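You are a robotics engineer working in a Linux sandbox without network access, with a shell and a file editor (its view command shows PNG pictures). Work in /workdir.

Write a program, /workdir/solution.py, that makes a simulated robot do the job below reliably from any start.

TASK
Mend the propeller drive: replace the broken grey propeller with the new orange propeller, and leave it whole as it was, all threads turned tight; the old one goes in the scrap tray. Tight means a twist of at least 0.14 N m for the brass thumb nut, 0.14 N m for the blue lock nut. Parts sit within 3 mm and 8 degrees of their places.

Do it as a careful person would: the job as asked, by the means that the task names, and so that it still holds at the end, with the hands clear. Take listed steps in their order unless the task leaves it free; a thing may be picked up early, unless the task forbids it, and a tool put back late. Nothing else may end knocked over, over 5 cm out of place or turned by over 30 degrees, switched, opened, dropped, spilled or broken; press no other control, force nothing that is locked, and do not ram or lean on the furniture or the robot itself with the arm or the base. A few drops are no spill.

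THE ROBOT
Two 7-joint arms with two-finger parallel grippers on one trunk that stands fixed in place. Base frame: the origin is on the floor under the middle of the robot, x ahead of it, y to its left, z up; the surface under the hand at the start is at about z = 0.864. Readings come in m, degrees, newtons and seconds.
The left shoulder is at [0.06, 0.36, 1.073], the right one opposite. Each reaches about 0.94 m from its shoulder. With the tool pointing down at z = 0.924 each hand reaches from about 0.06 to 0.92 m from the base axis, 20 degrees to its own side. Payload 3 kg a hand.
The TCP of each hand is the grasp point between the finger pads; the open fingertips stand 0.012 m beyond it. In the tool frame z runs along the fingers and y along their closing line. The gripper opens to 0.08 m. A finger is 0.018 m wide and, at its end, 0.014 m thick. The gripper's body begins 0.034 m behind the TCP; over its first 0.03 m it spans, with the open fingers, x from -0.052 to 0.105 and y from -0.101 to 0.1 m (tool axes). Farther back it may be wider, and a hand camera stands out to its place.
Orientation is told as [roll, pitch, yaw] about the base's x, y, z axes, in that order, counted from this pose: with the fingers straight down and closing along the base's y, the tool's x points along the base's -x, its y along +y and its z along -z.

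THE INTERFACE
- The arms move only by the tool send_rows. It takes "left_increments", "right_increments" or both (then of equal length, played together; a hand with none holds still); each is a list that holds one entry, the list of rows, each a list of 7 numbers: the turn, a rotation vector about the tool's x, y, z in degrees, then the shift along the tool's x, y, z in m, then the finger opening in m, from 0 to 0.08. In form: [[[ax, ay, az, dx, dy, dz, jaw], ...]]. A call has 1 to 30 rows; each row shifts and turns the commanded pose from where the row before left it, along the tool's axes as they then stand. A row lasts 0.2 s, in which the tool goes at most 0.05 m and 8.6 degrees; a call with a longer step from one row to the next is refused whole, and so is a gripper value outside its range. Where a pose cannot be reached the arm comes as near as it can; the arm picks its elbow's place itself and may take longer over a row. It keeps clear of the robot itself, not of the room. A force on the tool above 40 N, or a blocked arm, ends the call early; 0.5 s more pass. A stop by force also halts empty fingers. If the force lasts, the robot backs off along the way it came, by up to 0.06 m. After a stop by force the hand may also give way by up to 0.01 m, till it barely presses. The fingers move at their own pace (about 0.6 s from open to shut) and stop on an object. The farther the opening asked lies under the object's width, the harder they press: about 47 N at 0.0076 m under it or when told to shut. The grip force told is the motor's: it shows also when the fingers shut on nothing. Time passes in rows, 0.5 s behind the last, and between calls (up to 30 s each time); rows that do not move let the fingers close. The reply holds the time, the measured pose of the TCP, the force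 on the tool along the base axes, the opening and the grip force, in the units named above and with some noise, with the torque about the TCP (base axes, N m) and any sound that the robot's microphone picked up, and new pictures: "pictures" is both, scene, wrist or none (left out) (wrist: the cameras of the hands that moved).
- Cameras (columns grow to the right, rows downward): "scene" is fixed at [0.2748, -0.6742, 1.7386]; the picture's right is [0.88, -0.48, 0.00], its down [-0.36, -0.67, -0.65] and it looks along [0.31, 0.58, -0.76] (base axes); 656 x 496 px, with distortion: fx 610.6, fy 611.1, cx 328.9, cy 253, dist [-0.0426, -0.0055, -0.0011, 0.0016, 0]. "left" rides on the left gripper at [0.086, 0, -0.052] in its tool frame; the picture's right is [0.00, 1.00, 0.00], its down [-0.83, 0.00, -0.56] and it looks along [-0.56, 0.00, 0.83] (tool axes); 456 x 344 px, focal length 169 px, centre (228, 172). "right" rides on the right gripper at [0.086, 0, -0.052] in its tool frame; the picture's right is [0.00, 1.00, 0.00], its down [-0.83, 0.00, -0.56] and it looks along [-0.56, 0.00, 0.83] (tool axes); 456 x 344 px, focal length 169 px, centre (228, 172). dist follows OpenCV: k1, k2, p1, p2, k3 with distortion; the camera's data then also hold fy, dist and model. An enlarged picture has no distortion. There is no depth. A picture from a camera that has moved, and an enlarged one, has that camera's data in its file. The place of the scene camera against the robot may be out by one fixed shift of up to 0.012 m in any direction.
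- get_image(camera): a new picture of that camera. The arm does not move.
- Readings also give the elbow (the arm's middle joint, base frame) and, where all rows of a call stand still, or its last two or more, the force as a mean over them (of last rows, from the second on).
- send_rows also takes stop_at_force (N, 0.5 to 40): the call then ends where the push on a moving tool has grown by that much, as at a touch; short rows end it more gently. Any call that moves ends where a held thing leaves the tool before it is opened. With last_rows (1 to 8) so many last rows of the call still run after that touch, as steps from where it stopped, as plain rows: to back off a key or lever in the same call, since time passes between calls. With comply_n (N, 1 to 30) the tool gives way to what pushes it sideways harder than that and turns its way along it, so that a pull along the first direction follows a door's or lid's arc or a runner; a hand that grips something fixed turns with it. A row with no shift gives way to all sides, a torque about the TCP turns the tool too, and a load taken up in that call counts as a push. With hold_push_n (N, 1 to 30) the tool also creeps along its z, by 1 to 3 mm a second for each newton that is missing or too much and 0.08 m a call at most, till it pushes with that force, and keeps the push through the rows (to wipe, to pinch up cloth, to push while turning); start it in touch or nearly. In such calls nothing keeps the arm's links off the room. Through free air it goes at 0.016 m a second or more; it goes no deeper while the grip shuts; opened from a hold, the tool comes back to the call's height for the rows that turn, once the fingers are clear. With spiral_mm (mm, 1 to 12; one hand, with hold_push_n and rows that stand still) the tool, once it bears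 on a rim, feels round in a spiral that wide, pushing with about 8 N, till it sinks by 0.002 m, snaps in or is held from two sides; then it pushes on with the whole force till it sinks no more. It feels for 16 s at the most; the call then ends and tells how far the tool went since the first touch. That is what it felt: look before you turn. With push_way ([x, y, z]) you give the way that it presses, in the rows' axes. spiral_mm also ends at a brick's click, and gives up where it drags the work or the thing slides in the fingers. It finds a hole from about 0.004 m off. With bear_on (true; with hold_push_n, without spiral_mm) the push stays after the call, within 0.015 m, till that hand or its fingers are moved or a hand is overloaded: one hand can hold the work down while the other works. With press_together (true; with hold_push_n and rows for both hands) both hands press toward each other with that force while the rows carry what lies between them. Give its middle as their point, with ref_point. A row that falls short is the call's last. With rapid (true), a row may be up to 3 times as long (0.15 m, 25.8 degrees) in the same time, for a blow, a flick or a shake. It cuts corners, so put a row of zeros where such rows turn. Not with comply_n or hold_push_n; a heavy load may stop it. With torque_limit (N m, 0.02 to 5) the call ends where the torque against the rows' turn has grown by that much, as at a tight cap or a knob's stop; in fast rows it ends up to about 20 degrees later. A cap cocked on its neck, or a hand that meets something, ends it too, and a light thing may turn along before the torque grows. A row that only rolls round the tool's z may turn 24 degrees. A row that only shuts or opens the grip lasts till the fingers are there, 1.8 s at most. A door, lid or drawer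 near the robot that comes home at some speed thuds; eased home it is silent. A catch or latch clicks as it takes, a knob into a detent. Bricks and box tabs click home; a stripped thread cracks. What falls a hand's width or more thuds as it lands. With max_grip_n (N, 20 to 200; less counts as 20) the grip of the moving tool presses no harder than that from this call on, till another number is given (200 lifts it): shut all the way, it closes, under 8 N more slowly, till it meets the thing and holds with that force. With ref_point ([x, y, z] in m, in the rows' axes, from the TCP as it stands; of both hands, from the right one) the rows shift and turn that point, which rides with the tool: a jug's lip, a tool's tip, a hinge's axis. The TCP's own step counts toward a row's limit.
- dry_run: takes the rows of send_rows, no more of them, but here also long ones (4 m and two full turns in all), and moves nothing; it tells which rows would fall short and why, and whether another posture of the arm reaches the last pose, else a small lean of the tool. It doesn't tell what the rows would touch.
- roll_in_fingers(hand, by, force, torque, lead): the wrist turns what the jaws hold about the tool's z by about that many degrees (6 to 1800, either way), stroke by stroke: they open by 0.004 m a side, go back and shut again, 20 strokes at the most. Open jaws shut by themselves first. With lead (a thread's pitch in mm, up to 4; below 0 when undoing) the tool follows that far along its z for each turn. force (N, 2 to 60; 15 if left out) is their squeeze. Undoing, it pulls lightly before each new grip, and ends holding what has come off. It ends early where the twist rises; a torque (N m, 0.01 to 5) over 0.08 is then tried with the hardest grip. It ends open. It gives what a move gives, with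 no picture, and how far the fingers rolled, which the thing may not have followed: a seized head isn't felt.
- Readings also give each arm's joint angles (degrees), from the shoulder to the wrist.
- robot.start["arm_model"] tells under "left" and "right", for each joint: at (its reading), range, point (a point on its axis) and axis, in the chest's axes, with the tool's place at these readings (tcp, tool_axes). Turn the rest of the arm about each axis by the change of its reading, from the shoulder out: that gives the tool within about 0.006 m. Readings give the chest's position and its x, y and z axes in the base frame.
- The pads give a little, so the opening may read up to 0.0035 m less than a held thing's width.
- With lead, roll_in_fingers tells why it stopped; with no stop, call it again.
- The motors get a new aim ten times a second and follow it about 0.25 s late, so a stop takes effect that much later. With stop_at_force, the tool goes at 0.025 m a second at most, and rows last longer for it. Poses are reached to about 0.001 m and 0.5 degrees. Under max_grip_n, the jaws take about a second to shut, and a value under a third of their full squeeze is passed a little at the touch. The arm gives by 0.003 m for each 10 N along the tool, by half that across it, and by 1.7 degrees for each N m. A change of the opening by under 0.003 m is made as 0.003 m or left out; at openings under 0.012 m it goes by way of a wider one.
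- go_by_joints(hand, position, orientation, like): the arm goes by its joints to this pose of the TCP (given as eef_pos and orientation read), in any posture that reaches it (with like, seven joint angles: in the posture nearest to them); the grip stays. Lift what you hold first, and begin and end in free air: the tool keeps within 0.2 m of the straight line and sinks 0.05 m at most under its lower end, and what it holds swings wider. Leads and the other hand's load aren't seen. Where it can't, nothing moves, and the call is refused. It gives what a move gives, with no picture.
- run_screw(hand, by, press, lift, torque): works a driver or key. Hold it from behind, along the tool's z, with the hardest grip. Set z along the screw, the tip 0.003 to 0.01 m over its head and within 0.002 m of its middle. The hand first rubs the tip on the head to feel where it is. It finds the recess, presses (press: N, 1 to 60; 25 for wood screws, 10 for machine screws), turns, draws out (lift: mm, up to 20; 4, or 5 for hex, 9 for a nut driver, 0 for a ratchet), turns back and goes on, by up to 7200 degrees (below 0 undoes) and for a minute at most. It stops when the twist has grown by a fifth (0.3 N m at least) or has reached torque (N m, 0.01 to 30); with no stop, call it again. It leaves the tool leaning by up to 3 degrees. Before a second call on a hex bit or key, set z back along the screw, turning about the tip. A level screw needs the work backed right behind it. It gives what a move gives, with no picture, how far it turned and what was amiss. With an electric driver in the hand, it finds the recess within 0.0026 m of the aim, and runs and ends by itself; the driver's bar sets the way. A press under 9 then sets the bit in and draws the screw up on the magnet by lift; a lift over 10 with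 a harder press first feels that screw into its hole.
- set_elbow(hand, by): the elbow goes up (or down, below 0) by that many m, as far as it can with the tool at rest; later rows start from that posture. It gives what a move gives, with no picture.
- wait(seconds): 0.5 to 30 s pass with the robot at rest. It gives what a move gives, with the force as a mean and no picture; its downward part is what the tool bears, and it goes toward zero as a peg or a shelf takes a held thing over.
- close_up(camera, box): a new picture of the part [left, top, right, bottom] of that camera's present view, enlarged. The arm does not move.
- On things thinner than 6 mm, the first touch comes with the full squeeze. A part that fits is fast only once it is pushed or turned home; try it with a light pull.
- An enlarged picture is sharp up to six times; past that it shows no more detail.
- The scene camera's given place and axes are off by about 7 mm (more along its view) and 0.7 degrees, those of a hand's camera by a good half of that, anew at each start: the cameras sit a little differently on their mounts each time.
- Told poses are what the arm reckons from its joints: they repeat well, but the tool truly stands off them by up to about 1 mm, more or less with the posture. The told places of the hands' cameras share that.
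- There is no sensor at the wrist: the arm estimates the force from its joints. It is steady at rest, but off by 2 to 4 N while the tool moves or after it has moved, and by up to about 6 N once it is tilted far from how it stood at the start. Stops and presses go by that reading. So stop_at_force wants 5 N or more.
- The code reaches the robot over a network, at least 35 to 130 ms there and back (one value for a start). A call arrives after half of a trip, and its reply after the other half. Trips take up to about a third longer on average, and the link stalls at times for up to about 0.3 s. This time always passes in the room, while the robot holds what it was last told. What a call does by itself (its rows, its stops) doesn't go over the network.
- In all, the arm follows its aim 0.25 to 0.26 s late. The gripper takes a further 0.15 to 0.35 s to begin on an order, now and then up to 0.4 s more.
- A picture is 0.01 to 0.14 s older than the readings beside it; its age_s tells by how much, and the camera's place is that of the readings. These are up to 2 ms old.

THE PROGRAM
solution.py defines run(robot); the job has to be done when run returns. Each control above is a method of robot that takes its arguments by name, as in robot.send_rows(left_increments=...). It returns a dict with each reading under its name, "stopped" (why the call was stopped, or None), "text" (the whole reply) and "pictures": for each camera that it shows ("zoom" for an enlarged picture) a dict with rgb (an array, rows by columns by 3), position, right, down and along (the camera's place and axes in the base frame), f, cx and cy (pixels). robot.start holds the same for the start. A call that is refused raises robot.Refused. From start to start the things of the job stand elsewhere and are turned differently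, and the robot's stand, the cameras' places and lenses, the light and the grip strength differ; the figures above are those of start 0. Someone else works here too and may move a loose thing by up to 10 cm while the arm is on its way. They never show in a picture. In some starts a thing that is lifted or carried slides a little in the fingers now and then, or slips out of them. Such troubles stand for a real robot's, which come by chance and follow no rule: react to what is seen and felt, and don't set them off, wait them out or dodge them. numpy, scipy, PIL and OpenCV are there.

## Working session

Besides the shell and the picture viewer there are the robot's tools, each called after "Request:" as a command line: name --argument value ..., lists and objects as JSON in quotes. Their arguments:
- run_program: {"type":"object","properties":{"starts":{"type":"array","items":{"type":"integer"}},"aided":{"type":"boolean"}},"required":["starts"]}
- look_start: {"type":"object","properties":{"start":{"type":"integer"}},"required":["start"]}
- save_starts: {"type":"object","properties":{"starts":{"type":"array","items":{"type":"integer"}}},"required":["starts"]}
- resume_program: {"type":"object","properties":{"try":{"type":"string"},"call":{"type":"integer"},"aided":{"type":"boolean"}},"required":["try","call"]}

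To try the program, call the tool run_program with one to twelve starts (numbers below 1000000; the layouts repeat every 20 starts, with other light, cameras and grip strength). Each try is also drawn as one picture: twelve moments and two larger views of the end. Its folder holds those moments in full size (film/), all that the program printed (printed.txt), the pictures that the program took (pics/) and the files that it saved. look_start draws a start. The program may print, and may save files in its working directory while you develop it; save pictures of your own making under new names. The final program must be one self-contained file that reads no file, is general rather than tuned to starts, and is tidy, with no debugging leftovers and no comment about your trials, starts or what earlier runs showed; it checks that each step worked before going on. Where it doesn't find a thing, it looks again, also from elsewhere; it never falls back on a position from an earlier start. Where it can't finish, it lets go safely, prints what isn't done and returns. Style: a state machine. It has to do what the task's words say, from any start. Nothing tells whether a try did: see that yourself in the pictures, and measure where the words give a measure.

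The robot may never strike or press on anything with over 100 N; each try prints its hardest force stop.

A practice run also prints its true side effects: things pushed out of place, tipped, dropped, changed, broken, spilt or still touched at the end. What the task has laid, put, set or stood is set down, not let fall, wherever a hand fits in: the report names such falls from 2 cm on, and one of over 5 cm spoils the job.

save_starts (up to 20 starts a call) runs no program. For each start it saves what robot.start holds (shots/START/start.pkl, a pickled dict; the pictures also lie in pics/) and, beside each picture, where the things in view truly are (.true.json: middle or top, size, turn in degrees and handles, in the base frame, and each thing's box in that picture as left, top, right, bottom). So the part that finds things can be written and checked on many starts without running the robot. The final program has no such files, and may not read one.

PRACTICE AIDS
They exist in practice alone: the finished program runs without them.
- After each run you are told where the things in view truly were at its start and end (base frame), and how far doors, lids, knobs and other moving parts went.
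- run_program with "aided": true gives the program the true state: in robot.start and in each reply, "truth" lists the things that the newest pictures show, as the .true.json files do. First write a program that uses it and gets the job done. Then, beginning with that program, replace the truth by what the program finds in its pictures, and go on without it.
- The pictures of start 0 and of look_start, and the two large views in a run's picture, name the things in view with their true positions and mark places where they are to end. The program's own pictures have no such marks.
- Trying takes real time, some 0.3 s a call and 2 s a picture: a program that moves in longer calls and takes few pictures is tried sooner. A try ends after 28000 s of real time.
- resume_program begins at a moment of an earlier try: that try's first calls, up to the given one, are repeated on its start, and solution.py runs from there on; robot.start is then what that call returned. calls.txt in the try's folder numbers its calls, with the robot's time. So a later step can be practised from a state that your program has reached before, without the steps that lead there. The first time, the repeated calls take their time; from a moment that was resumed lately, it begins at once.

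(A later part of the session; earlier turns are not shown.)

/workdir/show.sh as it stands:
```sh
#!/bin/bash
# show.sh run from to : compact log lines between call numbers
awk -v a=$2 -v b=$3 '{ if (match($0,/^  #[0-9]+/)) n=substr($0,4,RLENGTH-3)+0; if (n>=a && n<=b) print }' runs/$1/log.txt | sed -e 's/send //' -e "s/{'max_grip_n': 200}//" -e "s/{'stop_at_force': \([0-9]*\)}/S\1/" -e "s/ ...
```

```bash
cd /workdir && n=$(grep "STATE mount brass" runs/018_start11/log.txt | tail -1 | awk '{print $NF}'); echo $n; ./show.sh 018_start11 $((n-2)) $((n+200)) 170 | grep -v "g0 J" | grep -v " n1 .*g4[0-9]" | head -75; ls runs/018_start8/*.pkl | tail -50 | tr '\n' ' ' | sed 's/runs.018_start8.//g'; ./show.sh 018_start8 100 135 150 | grep -v "^#.* l n"
```

```text
3111
TRUE brass [0.798,0.176,0.87] 168.0 180
#3111 t4737 l n4 p[0.7984,0.1766,0.903] o[0.0,0.0,0.0] F[0.8,0.6,-1.8] w0.0254 g47 J29  
TRUE brass [0.798,0.176,0.895] 168.0 180
STATE mount brass thumb nut call 3111
#3112 t4739 l n8 p[0.7987,0.1758,1.084] o[0.0,0.0,-0.1] F[0.9,-0.2,-0.2] w0.0254 g47 J24  
TRUE brass [0.799,0.176,1.076] 168.0 180
#3113 t4740 l n4 p[0.7991,0.1767,1.0838] o[0.1,0.1,-89.0] F[-0.2,0.0,0.1] w0.0254 g47 J-63  
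TRUE brass [0.799,0.176,1.076] 79.0 180
#3114 t4742 l n5 p[0.6752,0.0198,1.0829] o[0.0,0.2,-89.5] F[0.8,1.0,1.8] w0.0254 g47 J-43  
TRUE brass [0.675,0.02,1.075] 78.0 180
#3115 t4744 l n7 p[0.6754,0.0193,1.0834] o[0.1,0.0,69.3] F[-0.9,0.3,-1.1] w0.0254 g47 J108  
TRUE brass [0.676,0.019,1.076] -123.0 180
#3116 t4745 l n2 p[0.675,0.0194,1.0492] o[0.1,0.0,69.8] F[-0.2,1.7,2.0] w0.0254 g47 J109  
TRUE brass [0.675,0.02,1.041] -123.0 180
#3117 t4749 l n16 p[0.6757,0.0199,1.0065] o[0.1,0.0,69.8] F[0.1,0.8,4.0] w0.0254 g46 J110 S6 
TRUE washer [0.675,0.019,0.99] -122.0 0
TRUE brass [0.676,0.02,0.998] -123.0 180
#3118 t4752 l n13 p[0.6757,0.0198,1.0062] o[0.0,0.2,142.1] F[-0.3,0.4,6.3] w0.0254 g47 J-162  
TRUE new [0.675,0.02,0.982] -94.0 0
TRUE washer [0.675,0.02,0.99] 47.0 0
TRUE brass [0.676,0.02,0.999] -50.0 180
TRUE washer [0.675,0.02,0.991] 47.0 0
TRUE brass [0.676,0.02,0.998] -51.0 180
STATE seat brass thumb nut call 3120
TRUE washer [0.675,0.02,0.99] 47.0 0
TRUE brass [0.675,0.02,0.998] -51.0 180
TOP brass thumb nut 1.0053 seated 1.0056 shaft [0.6749 0.0198 0.976 ]
TRUE washer [0.675,0.02,0.991] 47.0 0
TRUE washer [0.674,0.02,0.991] 47.0 0
TRUE brass [0.675,0.02,0.999] -51.0 180
#3131 t4771 l n12 p[0.6756,0.0202,1.0075] o[0.0,-0.3,142.1] F[-0.4,0.5,0.3] w0.0260 g47 J-162  
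TRUE brass [0.675,0.02,0.999] 21.0 180
TRUE brass [0.675,0.02,0.998] 21.0 180
TRUE washer [0.675,0.02,0.991] 45.0 0
TRUE brass [0.675,0.02,0.998] -38.0 180
TRUE washer [0.675,0.02,0.99] 45.0 0
TOP brass thumb nut 1.0054 seated 1.0056 shaft [0.6749 0.0198 0.976 ]
TRUE washer [0.675,0.02,0.991] 45.0 0
TRUE brass [0.675,0.02,0.999] -38.0 180
#3147 t4799 l n12 p[0.6756,0.02,1.0078] o[0.2,0.3,141.6] F[-0.2,0.4,-0.3] w0.0254 g47 J-167  
TRUE washer [0.675,0.02,0.991] 42.0 0
TRUE brass [0.676,0.02,0.999] 34.0 180
TRUE brass [0.676,0.02,0.998] 35.0 180
TRUE washer [0.675,0.021,0.991] 31.0 0
TRUE brass [0.675,0.02,0.998] -27.0 180
TRUE washer [0.675,0.021,0.99] 31.0 0
TOP brass thumb nut 1.0053 seated 1.0056 shaft [0.6749 0.0198 0.976 ]
TRUE washer [0.675,0.021,0.991] 31.0 0
TRUE brass [0.676,0.02,0.999] -29.0 180
#3163 t4828 l n12 p[0.6749,0.0196,1.0078] o[0.1,0.1,142.1] F[-1.9,2.0,-0.6] w0.0254 g47 J-169  
TRUE washer [0.675,0.02,0.991] 12.0 0
TRUE brass [0.675,0.019,0.999] 43.0 180
TRUE brass [0.675,0.02,0.998] 43.0 180
TRUE washer [0.675,0.021,0.991] 5.0 0
TRUE brass [0.675,0.02,0.998] -17.0 180
TRUE washer [0.675,0.021,0.99] 5.0 0
TRUE washer [0.675,0.021,0.99] 6.0 0
TOP brass thumb nut 1.0052 seated 1.0056 shaft [0.6749 0.0198 0.976 ]
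TRUE washer [0.675,0.021,0.991] 5.0 0
TRUE washer [0.675,0.021,0.991] 6.0 0
TRUE brass [0.675,0.02,0.999] -17.0 180
#3179 t4856 l n12 p[0.675,0.0194,1.0077] o[-0.1,0.1,142.0] F[1.5,0.3,0.1] w0.0259 g47 J-172  
TRUE washer [0.675,0.021,0.991] 4.0 0
TRUE brass [0.674,0.02,0.999] 55.0 180
TRUE brass [0.674,0.02,0.998] 55.0 180
TRUE washer [0.675,0.021,0.991] -5.0 0
TRUE brass [0.675,0.019,0.998] -4.0 180
SETBACK the brass thumb nut does not go home
STATE give_up brass thumb nut call 3185
STATE clear brass thumb nut call 3185
lens [array([-5.1,-1.6,-2.4]),array([  3. , -0.8,-10.2])]
p021_pick_up_blue.pkl p022_pick_up_blue.pkl p023_recover_blue.pkl p024_recover_blue.pkl p025_recover_blue.pkl p026_recover_blue.pkl p027_recover_blue.pkl p028_recover_blue.pkl p029_recover_blue.pkl p030_recover_blue.pkl p031_recover_blue.pkl p032_pick_up_blue.pkl p033_pick_up_blue.pkl p034_pick_up_blue.pkl p035_pick_up_blue.pkl p036_pick_up_blue.pkl p037_pick_up_blue.pkl p038_pick_up_blue.pkl p039_pick_up_blue.pkl p040_pick_up_blue.pkl p041_pick_up_blue.pkl p042_pick_up_blue.pkl p043_pick_up_blue.pkl p044_recover_blue.pkl p045_recover_blue.pkl p046_recover_blue.pkl p047_recover_blue.pkl p048_recover_blue.pkl p049_recover_blue.pkl p050_recover_blue.pkl p051_recover_blue.pkl p052_recover_blue.pkl p053_pick_up_blue.pkl p054_pick_up_blue.pkl p055_pick_up_blue.pkl p056_pick_up_blue.pkl p057_pick_up_blue.pkl p058_pick_up_blue.pkl p059_pick_up_blue.pkl p060_pick_up_blue.pkl p061_pick_up_blue.pkl p062_pick_up_blue.pkl p063_pick_up_blue.pkl p064_pick_up_blue.pkl p065_recover_blue.pkl p066_recover_blue.pkl p067_recover_blue.pkl p068_recover_blue.pkl p069_recover_blue.pkl states.pkl SETBACK the blue lock nut slipped out of the fingers
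STATE recover blue lock nut call 100
#105 get_image left p010_recover_blue
TRUE washer [0.675,0.02,0.991] -90.0 0
TRUE brass [0.675,0.02,0.999] -90.0 0
TRUE blue [0.757,0.21,0.876] 59.0 90
LOCATE ring[0.8 1.9] [0.7586 0.2092 0.864 ] ang 0.0 col 0.49 edge 0.46
STATE pick_up blue lock nut call 105
#108 close_up left p011_pick_up_blue
LOCATE ring[0.8 1.9] [0.7585 0.2086 0.864 ] ang 0.0 col 0.83 edge 0.37
#111 get_image left p012_pick_up_blue
LOCATE ring[0.8 1.9] [0.7603 0.2079 0.864 ] ang 0.0 col 0.53 edge 0.56
#114 close_up left p013_pick_up_blue
LOCATE ring[0.8 1.9] [0.7616 0.2112 0.864 ] ang 0.0 col 0.82 edge 0.38
#117 get_image left p014_pick_up_blue
LOCATE ring[0.8 1.9] [0.7602 0.2078 0.864 ] ang 0.0 col 0.53 edge 0.60
#120 close_up left p015_pick_up_blue
LOCATE ring[0.8 1.9] [0.7613 0.2112 0.864 ] ang 0.0 col 0.83 edge 0.38
#123 get_image left p016_pick_up_blue
LOCATE ring[0.8 1.9] [0.7599 0.2081 0.864 ] ang 0.0 col 0.52 edge 0.53
#126 close_up left p017_pick_up_blue
LOCATE ring[0.8 1.9] [0.7611 0.2111 0.864 ] ang 0.0 col 0.82 edge 0.37
#129 get_image left p018_pick_up_blue
LOCATE ring[0.8 1.9] [0.7601 0.2079 0.864 ] ang 0.0 col 0.49 edge 0.50
#132 close_up left p019_pick_up_blue
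LOCATE ring[0.8 1.9] [0.7615 0.2112 0.864 ] ang 0.0 col 0.83 edge 0.36
#135 get_image left p020_pick_up_blue
LOCATE ring[0.8 1.9] [0.7603 0.208  0.864 ] ang 0.0 col 0.53 edge 0.54
```

```bash
cd /workdir && for s in 12 16 17 18 6; do echo "== $s"; grep "LOCATE TRAY" runs/018_start$s/log.txt | sed 's/ *LOCATE TRAY_SHAPE//' | head -11; done; echo; grep -m8 "LOCATE\|SETBACK" runs/018_start13/log.txt | tail -3;  grep "LOCATE CONE\|LOCATE DRIVE\|SETBACK" runs/018_start13/log.txt | head -16; echo; grep -n "roll l\|TOP brass\|TOP blue" runs/018_start10/log.txt | cut -c1-330; grep "TRUE brass" runs/018_start10/log.txt | tail -12 | awk '{printf "%s %s; ", $5,$6}'; ls runs/018_start17/*scrap* runs/018_start12/*scrap* | head -12
```

```text
== 12
 [0.641  0.3053 0.864 ] ang 90.0 col 0.97 edge 0.78
 [ 0.842  -0.2006  0.864 ] ang 7.5 col 0.45 edge 0.31
 [0.6447 0.3127 0.864 ] ang 89.8 col 0.83 edge 0.49
 [0.644  0.3701 0.864 ] ang 89.3 col 0.67 edge 0.46
 [0.6447 0.3126 0.864 ] ang 89.5 col 0.83 edge 0.53
 [0.644  0.3696 0.864 ] ang 89.3 col 0.68 edge 0.46
 [0.6465 0.3125 0.864 ] ang 89.1 col 0.84 edge 0.52
 [0.644  0.3706 0.864 ] ang 89.3 col 0.67 edge 0.46
 [0.6454 0.3124 0.864 ] ang 89.6 col 0.83 edge 0.51
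 [0.644  0.3694 0.864 ] ang 89.3 col 0.67 edge 0.47
== 16
 [0.6433 0.3664 0.864 ] ang 89.0 col 0.98 edge 0.68
 [ 0.8664 -0.1286  0.864 ] ang 14.0 col 0.53 edge 0.30
 [0.6459 0.3641 0.864 ] ang 90.0 col 0.89 edge 0.45
 [0.6444 0.4163 0.864 ] ang 89.3 col 0.64 edge 0.40
 [0.6456 0.3644 0.864 ] ang 90.0 col 0.91 edge 0.48
 [0.6445 0.4165 0.864 ] ang 89.5 col 0.62 edge 0.47
 [0.6463 0.3643 0.864 ] ang 89.8 col 0.91 edge 0.45
 [0.6444 0.4175 0.864 ] ang 89.5 col 0.62 edge 0.47
 [0.6456 0.3587 0.864 ] ang 90.0 col 0.89 edge 0.45
 [0.6445 0.4093 0.864 ] ang 89.5 col 0.59 edge 0.46
== 17
 [0.6474 0.3116 0.864 ] ang 89.5 col 0.97 edge 0.69
 [ 0.845  -0.1759  0.864 ] ang 12.2 col 0.44 edge 0.36
 [0.6452 0.3102 0.864 ] ang 89.5 col 0.90 edge 0.48
 [0.6438 0.309  0.864 ] ang 89.3 col 0.73 edge 0.48
== 18
 [0.6456 0.3637 0.864 ] ang 88.7 col 0.97 edge 0.60
 [ 0.8578 -0.1001  0.864 ] ang 18.2 col 0.45 edge 0.27
 [0.6466 0.3582 0.864 ] ang 89.6 col 0.91 edge 0.48
 [0.6451 0.4211 0.864 ] ang 90.1 col 0.62 edge 0.47
 [0.6463 0.3583 0.864 ] ang 89.8 col 0.91 edge 0.52
 [0.6452 0.4198 0.864 ] ang 89.6 col 0.64 edge 0.47
 [0.6463 0.3642 0.864 ] ang 90.0 col 0.91 edge 0.46
 [0.6452 0.3625 0.864 ] ang 90.0 col 0.72 edge 0.45
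== 6
 [0.6394 0.3521 0.864 ] ang 89.8 col 0.97 edge 0.56
 [ 0.8356 -0.1357  0.864 ] ang 17.2 col 0.45 edge 0.33
 [0.6454 0.3551 0.864 ] ang 90.2 col 0.91 edge 0.44
 [0.6433 0.4114 0.864 ] ang 90.0 col 0.58 edge 0.42
 [0.6451 0.3554 0.864 ] ang 90.4 col 0.90 edge 0.46
 [0.6436 0.3637 0.864 ] ang 89.3 col 0.59 edge 0.40

     LOCATE CONE_SHAPE [0.6678 0.0198 0.9794] ang 0.0 col 0.71 edge 1.00
     LOCATE CONE_SHAPE [0.6845 0.0218 0.9799] ang 0.0 col 0.16 edge 0.94
SETBACK the cone is not seen from close by
     LOCATE DRIVE_SHAPE [0.6707 0.023  0.976 ] ang 0.0 col 0.69 edge 0.49
     LOCATE CONE_SHAPE [0.6678 0.0198 0.9794] ang 0.0 col 0.71 edge 1.00
     LOCATE CONE_SHAPE [0.6845 0.0218 0.9799] ang 0.0 col 0.16 edge 0.94
SETBACK the cone is not seen from close by
     LOCATE DRIVE_SHAPE [0.6715 0.0254 0.976 ] ang 0.0 col 0.71 edge 0.28
     LOCATE CONE_SHAPE [0.6679 0.02   0.9794] ang 0.0 col 0.73 edge 0.96
     LOCATE CONE_SHAPE [0.6847 0.0221 0.9799] ang 0.0 col 0.18 edge 0.94
SETBACK the cone is not seen from close by
SETBACK the right arm does not reach [ 0.46  -0.2    1.284]
     LOCATE DRIVE_SHAPE [0.671 0.023 0.976] ang 0.0 col 0.70 edge 0.49
     LOCATE CONE_SHAPE [0.6679 0.0202 0.9794] ang 0.0 col 0.71 edge 1.00
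     LOCATE CONE_SHAPE [0.6845 0.0219 0.9799] ang 0.0 col 0.20 edge 0.95
SETBACK the cone is not seen from close by
     LOCATE DRIVE_SHAPE [0.6718 0.025  0.976 ] ang 0.0 col 0.73 edge 0.30
     LOCATE CONE_SHAPE [0.6675 0.0201 0.9794] ang 0.0 col 0.72 edge 0.98
     LOCATE CONE_SHAPE [0.6841 0.0217 0.9798] ang 0.0 col 0.24 edge 0.91

73:     TOP blue lock nut 1.0160 seated None shaft [0.6755 0.0203 0.976 ]
154:     TOP brass thumb nut 1.0048 seated None shaft [0.6755 0.0211 0.976 ]
457:     TOP brass thumb nut 1.0113 seated 1.0048 shaft [0.6755 0.0211 0.976 ]
504:  #367 t608 roll l n0 p[0.6752, 0.0211, 1.0063] o[-0.1, 0.0, -32.1] F[-1.4, -0.7, 0.7] w0.0408 g0 J0 {'hand': 'left', 'by': 60, 'force': 15, 'torque': 0.17, 'lead': 1.25} ['fingers rolled: 17.0', 'strokes: 2', 'stopped: the twist at the wrist rose to the torque asked for']
512:     TOP brass thumb nut 1.0048 seated 1.0048 shaft [0.6755 0.0211 0.976 ]
560:     TOP blue lock nut 1.0226 seated 1.016 shaft [0.6755 0.0211 0.976 ]
607:  #443 t750 roll l n0 p[0.6758, 0.0208, 1.0174] o[-0.1, 0.0, -23.2] F[-2.0, -0.8, 0.3] w0.0371 g0 J8 {'hand': 'left', 'by': 60, 'force': 15, 'torque': 0.17, 'lead': 1.25} ['fingers rolled: 2.0', 'strokes: 2', 'stopped: the twist at the wrist rose to the torque asked for']
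615:     TOP blue lock nut 1.0161 seated 1.016 shaft [0.6755 0.0211 0.976 ]
1.074] -176.0; 1.074] -17.0; 1.04] -16.0; 1.006] -16.0; 1.005] 56.0; 1.004] 128.0; 1.003] -160.0; 1.002] -87.0; 1.001] -16.0; 1.0] 56.0; 0.999] 129.0; 0.999] -17.0; runs/018_start12/p021_scrap_old.pkl
runs/018_start12/p022_scrap_old.pkl
runs/018_start12/p023_scrap_old.pkl
runs/018_start12/p024_scrap_old.pkl
runs/018_start12/p025_scrap_old.pkl
runs/018_start12/p026_scrap_old.pkl
runs/018_start12/p027_scrap_old.pkl
runs/018_start12/p028_scrap_old.pkl
runs/018_start17/p017_scrap_old.pkl
runs/018_start17/p018_scrap_old.pkl
```

```bash
cd /workdir && ls && wc -l src/*.py && cat src/a_vision.py
```

```text
__pycache__
build.sh
dev.py
e1.py
e2.py
final.py
lib0.py
mont.py
pics
runs
shots
show.sh
slips.py
solution.py
src
start0
t2.py
t3.py
t_cone.py
t_vis.py
tmp
v.png
x1.py
  291 src/a_vision.py
  177 src/b_arm.py
  566 src/c_job.py
  108 src/z_dev.py
 1142 total
"""Replace the broken propeller of the propeller drive.

The hand on the tray's side takes off the spinner cone, the blue lock nut, the brass thumb nut and
the washer, stands them on the bench and lays the old propeller in the tray. The hand nearer to the
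new propeller sets that on the shaft. Then the parts go back on in the reverse order.

Things are found by matching their shapes in the pictures of the hand cameras. Heights and the
exact line of the shaft are felt with the fingers. Lengths are in metres, angles in degrees.
"""
from collections import namedtuple
from enum import Enum, auto

import cv2
import numpy as np
from scipy.spatial.transform import Rotation

BENCH = 0.864           # height of the bench top
PLATE = BENCH + 0.112   # height of the drive's backplate, until it has been felt
STAND = BENCH + 0.020   # height at which the new propeller rests on its stand
UP = np.array([0.0, 0.0, 1.0])


# ---------------------------------------------------------------------------------------- seeing

def heading(angle):
    """Horizontal unit vector(s) at this angle from the base's x axis."""
    a = np.radians(angle)
    return np.stack([np.cos(a), np.sin(a), np.zeros_like(a)], -1)


def at(place, height):
    return np.array([place[0], place[1], height], float)


def wrap(angle, period=360):
    return (angle + period / 2) % period - period / 2


def circle(radius, height, count, x=0.0):
    return radius * heading(np.linspace(0, 360, count + 1)) + [x, 0, height]


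def segments(*lines):
    return np.concatenate([np.stack([line[:-1], line[1:]], 1) for line in lines])


def polyline(corners, pieces):
    corners = np.array(corners, float)
    steps = np.linspace(0, len(corners) - 1, pieces + 1)
    return np.stack([np.interp(steps, np.arange(len(corners)), c) for c in corners.T], -1)


def mean_of_seen(samples):
    """Mean of each row, without the samples outside the picture; not a number if most are."""
    seen = np.isfinite(samples).sum(1)
    return np.where(seen > 0.35 * samples.shape[1], np.nansum(samples, 1) / np.maximum(seen, 1), np.nan)


class View:
    """One picture, held as colour ratios (which ignore shadows) and as thin directed edges."""

    def __init__(self, picture, shift=0.0):
        self.origin = np.array(picture['position']) + shift
        self.axes = np.array([picture['right'], picture['down'], picture['along']])
        self.focal = picture['f']
        self.middle = np.array([picture['cx'], picture['cy']]) - 0.5
        smooth = cv2.GaussianBlur(picture['rgb'].astype(np.float32), (0, 0), 1.0)
        red, green, blue = cv2.split(np.log(smooth + 3))
        self.tint = np.dstack([green - red, blue - red])
        self.edges = self.thin_edges(np.log(smooth + 8))
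        self.blurred = {}

    @staticmethod
    def thin_edges(image):
        """Edge pixels as vectors of twice the gradient's angle, so that polarity drops out."""
        dx, dy = (cv2.Sobel(image, cv2.CV_32F, *order, ksize=5) for order in ((1, 0), (0, 1)))
        double = np.dstack([(dx * dx - dy * dy).sum(2), 2 * (dx * dy).sum(2)])
        power = np.linalg.norm(double, axis=2)
        angle = 0.5 * np.arctan2(double[..., 1], double[..., 0])
        v, u = np.indices(power.shape, dtype=np.float32)
        ridge = np.ones(power.shape, bool)
        for side in (-1, 1):
            ridge &= power >= cv2.remap(power, u + side * np.cos(angle), v + side * np.sin(angle),
                                        cv2.INTER_LINEAR)
        return double * (ridge / (power + 8 * np.median(power) + 2))[..., None]

    def pixels(self, points):
        local = (points - self.origin) @ self.axes.T
        return self.middle + self.focal * local[..., :2] / np.maximum(local[..., 2:], 0.01)

    def sample(self, layer, pixels, blur):
        """Values of a layer at pixels (rows x columns x 2); not a number outside the picture."""
        blur = round(float(np.clip(blur, 1, 12)) * 2) / 2
        if (layer, blur) not in self.blurred:
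            gain = blur * np.sqrt(2 * np.pi) if layer == 'edges' else 1
            self.blurred[layer, blur] = cv2.GaussianBlur(getattr(self, layer), (0, 0), blur) * float(gain)
        return cv2.remap(self.blurred[layer, blur], pixels.astype(np.float32), None,
                         cv2.INTER_LINEAR, borderValue=(np.nan, np.nan))

    def scale(self, point):
        """Pixels per metre at this point."""
        return self.focal / max((point - self.origin) @ self.axes[2], 0.05)


class Shape:
    """A thing's look in its own frame: points on it and around it, their colour contrast, its edges.

    `outline` gives the edges for a camera at a given place in that frame.
    """

    def __init__(self, face, around, contrast, outline, step, turn_step=0):
        self.face, self.around = np.array(face, float), np.array(around, float)
        self.contrast = np.array(contrast)
        self.outline, self.step, self.turn_step = outline, step, turn_step

    @staticmethod
    def place(points, poses):
        """Own points in the base frame, for each pose (x, y, z, angle)."""
        along, across = heading(poses[:, 3])[:, None], heading(poses[:, 3] + 90)[:, None]
        return (poses[:, None, :3] + points[:, :1] * along + points[:, 1:2] * across
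                + points[:, 2:] * UP)

    def colour_match(self, view, poses, blur):
        """About 1 where the points on the thing have its colour and those around it have not."""
        face, around = (view.sample('tint', view.pixels(self.place(points, poses)), blur)
                        for points in (self.face, self.around))
        wood = np.clip(mean_of_seen(around), *WOOD)[:, None]
        size = np.linalg.norm(self.contrast)

        def share(tints):
            found = (tints - wood) / size
            along = found @ self.contrast / size
            aside = np.linalg.norm(found - along[..., None] * self.contrast / size, axis=2)
            match = np.minimum(along, 0.9 + 0.1 * along) - aside - np.maximum(along - 1.8, 0)
            return mean_of_seen(np.maximum(match, 0))

        return np.nan_to_num(share(face) - share(around))

    def edge_match(self, view, poses, blur):
        middle = poses.mean(0)
        camera = Rotation.from_euler('z', -middle[3], degrees=True).apply(view.origin - middle[:3])
        edges = self.outline(camera)
        start, end = (view.pixels(self.place(edges[:, i], poses)) for i in (0, 1))
        angle = 2 * np.arctan2(end[..., 1] - start[..., 1], end[..., 0] - start[..., 0])
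        found = np.nan_to_num(view.sample('edges', (start + end) / 2, blur))
        return -(found[..., 0] * np.cos(angle) + found[..., 1] * np.sin(angle)).mean(1)


WOOD = (-0.45, -1.25), (-0.25, -0.75)   # the bench's range of log(green / red), log(blue / red)
GREY, RED, ORANGE = (0.25, 0.7), (-0.9, -0.5), (-0.35, -0.6)   # colours as against the bench
BRASS, BLUE = (-0.05, -0.75), (0.8, 1.9)
BORE = 0.0043
CONE_HEIGHTS = np.array([0, 0.016, 0.032, 0.044, 0.054, 0.064, 0.071, 0.074])
CONE_RADII = np.array([0.029, 0.029, 0.0275, 0.024, 0.020, 0.014, 0.007, 0.0])
BLADE = np.array([(0.016, 0.0062, 0.004), (0.035, 0.0088, 0.0045), (0.057, 0.0122, 0.004),
                  (0.076, 0.012, 0.0032), (0.095, 0.0105, 0.0022), (0.115, 0.007, 0.001)])


def ring_shape(radius, height, contrast):
    edges = segments(circle(radius, height, 36), circle(BORE, height, 16))
    return Shape(circle(0.68 * radius, height, 10)[1:], circle(radius + 0.012, height / 2, 14)[1:],
                 contrast, lambda camera: edges, step=0.003)


def cone_outline(camera):
    """The cone's silhouette: the hull of its surface as the camera sees it."""
    heights = np.linspace(0, CONE_HEIGHTS[-1], 26)
    surface = np.concatenate([circle(r, h, 72)[1:] for r, h in
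                              zip(np.interp(heights, CONE_HEIGHTS, CONE_RADII), heights)])
    shadow = (surface[:, :2] - camera[:2]) * camera[2] / (camera[2] - surface[:, 2:])
    hull = cv2.convexHull((1000 * shadow).astype(np.float32), returnPoints=False)[:, 0]
    return segments(surface[np.append(hull, hull[0])])


def slot_outline(camera):
    """The rim of that slot in the cone's skirt which faces the camera."""
    side = 0 if camera[0] > 0 else 180
    rim = polyline([(-28.5, 0), (-27, 0.017), (27, 0.017), (28.5, 0)], 36)
    return segments(CONE_RADII[0] * heading(side + rim[:, 0]) + rim[:, 1:] * UP)


def blade_edges(first, last):
    edge = polyline(BLADE[first:last + 1], 4 * (last - first))
    return [edge * [end, end * side, side] + 0.006 * UP for end in (-1, 1) for side in (-1, 1)]


def propeller_shape(contrast, first, last, hub=True):
    """A propeller whose blades show between these two of their stations."""
    spots = [end * r for end in (-1, 1) for r in np.linspace(BLADE[first, 0] + 0.004, BLADE[last, 0] - 0.006, 5)]
    face, lines = [(x, 0, 0.006) for x in spots], blade_edges(first, last)
    if hub:
        face += [(x, y, 0.012) for x in (-0.004, 0.004) for y in (-0.011, 0.011)]
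        lines += [circle(0.0147, 0.012, 32), circle(BORE, 0.012, 16),
                  circle(0.0022, 0.012, 8, -0.0095), circle(0.0022, 0.012, 8, 0.0095)]
    edges = segments(*lines)
    return Shape(face, [(x, y, 0.006) for x in spots for y in (-0.026, 0.026)], contrast,
                 lambda camera: edges, step=0.006, turn_step=np.degrees(0.006 / spots[-1]))


def rectangle(x, y, height, pieces):
    corners = [(x, y, height), (-x, y, height), (-x, -y, height), (x, -y, height), (x, y, height)]
    return polyline(corners, pieces)


CONE_SHAPE = Shape(np.concatenate([circle(0.016, h, 6)[1:] for h in (0.02, 0.04)]),
                   circle(0.052, 0.03, 16)[1:], GREY, cone_outline, step=0.006)
DRIVE_SHAPE = Shape(np.concatenate([circle(0.04, h, 12)[4:9] for h in (-0.04, -0.025)]),
                    circle(0.085, -0.04, 16)[1:], RED, cone_outline, step=0.008)
SLOT_SHAPE = Shape([], [], GREY, slot_outline, step=0)
TIP_SHAPE = Shape([], [], GREY, lambda camera: segments(*blade_edges(4, 5)[2:]), step=0)
BLADES_SHAPE = propeller_shape(GREY, 1, 3, hub=False)
OLD_SHAPE = propeller_shape(GREY, 0, 3)
NEW_SHAPE = propeller_shape(ORANGE, 0, 5)
TRAY_SHAPE = Shape(rectangle(0.13, 0.036, 0.012, 16)[1:], rectangle(0.18, 0.08, 0.012, 24)[1:], GREY,
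                   lambda camera: segments(rectangle(0.145, 0.05, 0.02, 64)), step=0.012, turn_step=6)

Found = namedtuple('Found', 'place angle colour edges')


def grid(*axes):
    return np.stack(np.meshgrid(*axes, indexing='ij'), -1).reshape(-1, len(axes))


def locate(views, shape, centre, reach, angle=None, free_depth=False):
    """Best match of a shape whose foot is within reach (x, y) of centre: by colour, then by edges.

    With free_depth its size in the first view tells how far away it is, rather than its height.
    """
    def colour_match(poses, step):
        return np.mean([shape.colour_match(view, poses, min(0.4 * step * view.scale(centre), 3))
                        for view in views], 0)

    def edge_match(poses, step):
        return np.mean([shape.edge_match(view, poses, 0.8 * step * view.scale(poses[0, :3]))
                        for view in views], 0)

    spans = [c + np.arange(-r, r + 1e-6, shape.step) for c, r in zip(centre, reach)]
    angles = np.arange(0, 180, shape.turn_step or 180) if angle is None else [angle]
    poses = grid(*spans, [centre[2]], angles)
    scores = np.concatenate([colour_match(chunk, shape.step)
                             for chunk in np.array_split(poses, len(poses) // 20000 + 1)])
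    near = np.arange(-3, 4.0)
    matches = []
    for _ in range(4):
        pose = poses[np.argmax(scores)]
        scores[np.linalg.norm(poses[:, :2] - pose[:2], axis=1) < 4 * shape.step] = -9
        moves = grid(near * shape.step, near * shape.step, [0], np.unique(near * shape.turn_step))
        if free_depth:
            ray = np.append(pose[:3] + shape.face.mean(0) - views[0].origin, 0)
            moves = np.concatenate([moves + 0.08 * k * ray for k in near])
        for share in (0.5, 0.25, 0.12, 0.06, 0.03):
            trials, step = pose + share * moves, share * shape.step
            pose = trials[np.argmax(edge_match(trials, step) + 0.3 * colour_match(trials, step))]
        step = 0.2 * shape.step
        matches.append(Found(pose[:3], pose[3], colour_match(pose[None], step)[0],
                             edge_match(pose[None], step)[0]))
    return max(matches, key=lambda match: match.colour + 2 * match.edges)


def crossing(origins, targets):
    """Where two lines of sight come nearest to each other, and by how much they miss."""
    rays = np.subtract(targets, origins)
    lengths = np.linalg.lstsq((rays * [[1], [-1]]).T, origins[1] - origins[0], rcond=None)[0]
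    ends = origins + lengths[:, None] * rays
    return ends.mean(0), np.linalg.norm(ends[0] - ends[1])


def slot_angle(view, place):
    """Direction of the cone's slots, and how clearly one was seen."""
    toward = np.degrees(np.arctan2(*(view.origin - place)[1::-1]))
    poses = grid(*place[:, None], toward + np.arange(-50, 50.1, 0.5))
    scores = SLOT_SHAPE.edge_match(view, poses, 0.0006 * view.scale(place))
    return poses[np.argmax(scores), 3], scores.max()


def whole_blade(views, found):
    """Direction of the old propeller's unbroken blade."""
    poses = grid(*found.place[:, None], [found.angle, found.angle + 180])
    scores = sum(TIP_SHAPE.edge_match(view, poses, 0.0015 * view.scale(found.place)) for view in views)
    return poses[np.argmax(scores), 3]


def bare_bench(view):
    """Places on the bench, and how far each is from anything that is not bare wood."""
    cell = 0.004
    xs, ys = np.arange(0.4, 1.0, cell), np.arange(-0.9, 0.9, cell)
    places = grid(xs, ys, [BENCH])
    tints = view.sample('tint', view.pixels(places.reshape(len(xs), len(ys), 3)), 1.5)
    wood = np.all(np.abs(tints - np.clip(tints, *WOOD)) < (0.14, 0.22), axis=2)
    wood = cv2.medianBlur(wood.astype(np.uint8), 3)
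    return places, cell * cv2.distanceTransform(wood, cv2.DIST_L2, 5).ravel()
```

```bash
cd /workdir && cat src/b_arm.py
```

```text
# ---------------------------------------------------------------------------------------- moving

FINGERS_DOWN = np.diag([-1.0, 1.0, -1.0])
FINGERTIPS = 0.012   # how far they stand beyond the TCP
PALM = 0.034         # how far it lies behind the TCP
WIDE_OPEN = 0.08
STROKE = 288         # the turn that the wrist gives a nut in one grip


class Setback(Exception):
    """A step did not work out."""


class Slipped(Setback):
    """The held part has left the fingers."""


def tool_axes(yaw, lean=0.0):
    """Fingers down and turned by yaw; with lean the hand tips toward the robot about its x axis."""
    tip = -lean * np.sin(np.radians(yaw))
    return Rotation.from_euler('ZX', [yaw, tip], degrees=True).as_matrix() @ FINGERS_DOWN


def shift_row(jaw, advance=0.0):
    return [[0, 0, 0, 0, 0, advance, jaw]]


def roll_rows(jaw, turn, advance=0.0, step=24):
    """Rows that roll the tool clockwise, as seen from above, while it goes down by advance."""
    count = max(1, int(np.ceil(abs(turn) / step - 1e-9)))
    return [[0, 0, turn / count, 0, 0, advance / count, jaw]] * count


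class Arm:
    """One arm with its hand and camera. Rows build on the commanded pose, which is kept as the aim."""

    def __init__(self, robot, side):
        self.robot, self.side, self.reply = robot, side, robot.start
        self.sign = 1 if side == 'left' else -1
        self.shoulder = np.add(robot.start['chest position'], robot.start['arm_model'][side]['point'][0])
        self.load = None    # the part in the fingers
        self.shaft = None   # where this arm reckons the drive's shaft to stand
        self.lean = 0.0
        self.aim_as_measured()
        lens = robot.start['pictures'][side]
        self.lens_place = self.axes.T @ (lens['position'] - self.position)
        self.lens_axes = np.array([lens['right'], lens['down'], lens['along']]) @ self.axes
        self.lens_size, self.focal = np.array(lens['rgb'].shape[1::-1]), lens['f']
        self.lens_shift = np.zeros(3)   # how far the camera truly is from its told place, in tool axes

    def read(self, name):
        return self.reply[f'{self.side}_{name}']

    @property
    def position(self):
        return np.array(self.read('eef_pos'))

    @property
    def axes(self):
        return Rotation.from_euler('xyz', self.read('orientation'), degrees=True).as_matrix() @ FINGERS_DOWN

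    def bearing(self, place):
        return np.degrees(np.arctan2(*(place - self.shoulder)[1::-1]))

    def middle_yaw(self, place):
        """The yaw at which the wrist is in the middle of its range when the hand is at this place."""
        return self.bearing(place) - 45 * self.sign

    def yaw_along(self, angle, place):
        """The yaw along a line at this angle that suits the wrist best."""
        best = self.middle_yaw(place) - 20 * self.sign
        return best + wrap(angle - best, 180)

    def aim_as_measured(self):
        self.aim, self.aim_axes, self.arrivals = self.position, self.axes, 1
        wrist = self.bearing(self.aim) + self.sign * self.read('joint angles')[6]
        self.yaw = wrist + wrap(self.read('orientation')[2] - wrist)
        self.jaw = 0.0 if self.read('grasp_force') > 5 else min(self.read('width'), WIDE_OPEN)

    def send(self, rows, **options):
        """Play rows; tells whether a touch that was asked for ended them."""
        rows = np.array(rows, float)
        self.reply = self.robot.send_rows(**{self.side + '_increments': [rows.tolist()]}, **options)
        for row in rows:
            self.aim = self.aim + self.aim_axes @ row[3:6]
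            self.aim_axes = self.aim_axes @ Rotation.from_rotvec(row[:3], degrees=True).as_matrix()
        self.yaw, self.jaw = self.yaw - rows[:, 2].sum(), rows[-1, 6]
        stopped = self.reply['stopped'] or ''
        touched = 'as much as was asked' in stopped
        if touched:
            self.aim[2] = self.position[2]
        elif stopped or 'hold_push_n' in options:
            self.aim_as_measured()
        if self.load and ('left the tool' in stopped or self.read('width') < self.load.widths[0]):
            raise Slipped(f'the {self.load.name} slipped out of the fingers')
        if stopped and not touched and 'spiral_mm' not in options:
            raise Setback(f'the {self.side} arm was stopped: {stopped}')
        return touched

    def go(self, position, yaw=None, jaw=None, step=0.04, **options):
        """Move in a straight line; tells whether a touch that was asked for ended the move."""
        jaw = self.jaw if jaw is None else jaw
        if yaw is not None and abs(yaw - self.yaw) > 20:
            self.turn_to(yaw, jaw)
        yaw = self.yaw if yaw is None else yaw
        while True:
            way = position - self.aim
            turn = Rotation.from_matrix(self.aim_axes.T @ tool_axes(yaw, self.lean)).as_rotvec(degrees=True)
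            count = int(max(1, np.ceil(np.linalg.norm(way) / step), np.ceil(np.linalg.norm(turn) / 8)))
            rows = [[*turn / count, *Rotation.from_rotvec(-i * turn / count, degrees=True).apply(
                self.aim_axes.T @ way / count), jaw] for i in range(min(count, 30))]
            touched = self.send(rows, **options)
            if touched or count <= 30:
                self.yaw = yaw
                return touched

    def turn_to(self, yaw, jaw=None):
        self.send(roll_rows(self.jaw if jaw is None else jaw, self.yaw - yaw))

    def arrive(self, position, yaw=None, jaw=None, step=0.04):
        """Move through free air; the pose that is reached refines the reckoning of the aim."""
        self.go(position, yaw, jaw, step)
        miss = self.position - self.aim
        if np.linalg.norm(miss) > 0.006:
            self.aim_as_measured()
            raise Setback(f'the {self.side} arm does not reach {np.round(position, 3)}')
        self.arrivals += 1
        share = max(1 / self.arrivals, 0.15)
        self.aim = self.aim + share * miss
        twist = Rotation.from_matrix(self.aim_axes.T @ self.axes).as_rotvec()
        self.aim_axes = self.aim_axes @ Rotation.from_rotvec(share * twist).as_matrix()

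    def travel(self, place, height, yaw=None, jaw=None):
        """Go up to this height if need be, then over to the place."""
        if self.aim[2] < height - 0.005:
            self.go(at(self.aim, height), step=0.025)
        self.arrive(at(place, height), yaw, jaw)

    def feel_down(self, lowest, step=0.002, force=5):
        """Lower the hand gently; tells whether it met something. A touch counts once it repeats."""
        touch = np.inf
        while True:
            stopped = self.go(at(self.aim, lowest), step=step, stop_at_force=force)
            if self.position[2] > touch - 0.001:
                return True
            if not stopped:
                return False
            touch = self.position[2]

    def squeeze(self, force=200):
        self.send(shift_row(0), max_grip_n=force)
        return self.read('width')

    def grip(self, part):
        width = self.squeeze()
        if not part.widths[0] < width < part.widths[1]:
            self.release(part.opening)
            raise Setback(f'the fingers missed the {part.name}')
        self.load = part

    def release(self, opening):
        self.load = None
        self.send(shift_row(opening))

    def look(self, point=None, radius=None):
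        """A view from the hand's camera, enlarged to this radius about a point if that is given."""
        if point is None:
            picture = self.robot.get_image(camera=self.side)['pictures'][self.side]
        else:
            local = self.lens_axes @ (self.axes.T @ (point - self.position) - self.lens_place)
            half = self.lens_size * np.clip(radius * self.focal / local[2] / self.lens_size[1], 1 / 12, 1 / 2)
            middle = np.clip(self.lens_size / 2 + self.focal * local[:2] / local[2], half, self.lens_size - half)
            box = [int(round(edge)) for edge in (*(middle - half), *(middle + half))]
            picture = self.robot.close_up(camera=self.side, box=box)['pictures']['zoom']
        return View(picture, self.axes @ self.lens_shift)
```

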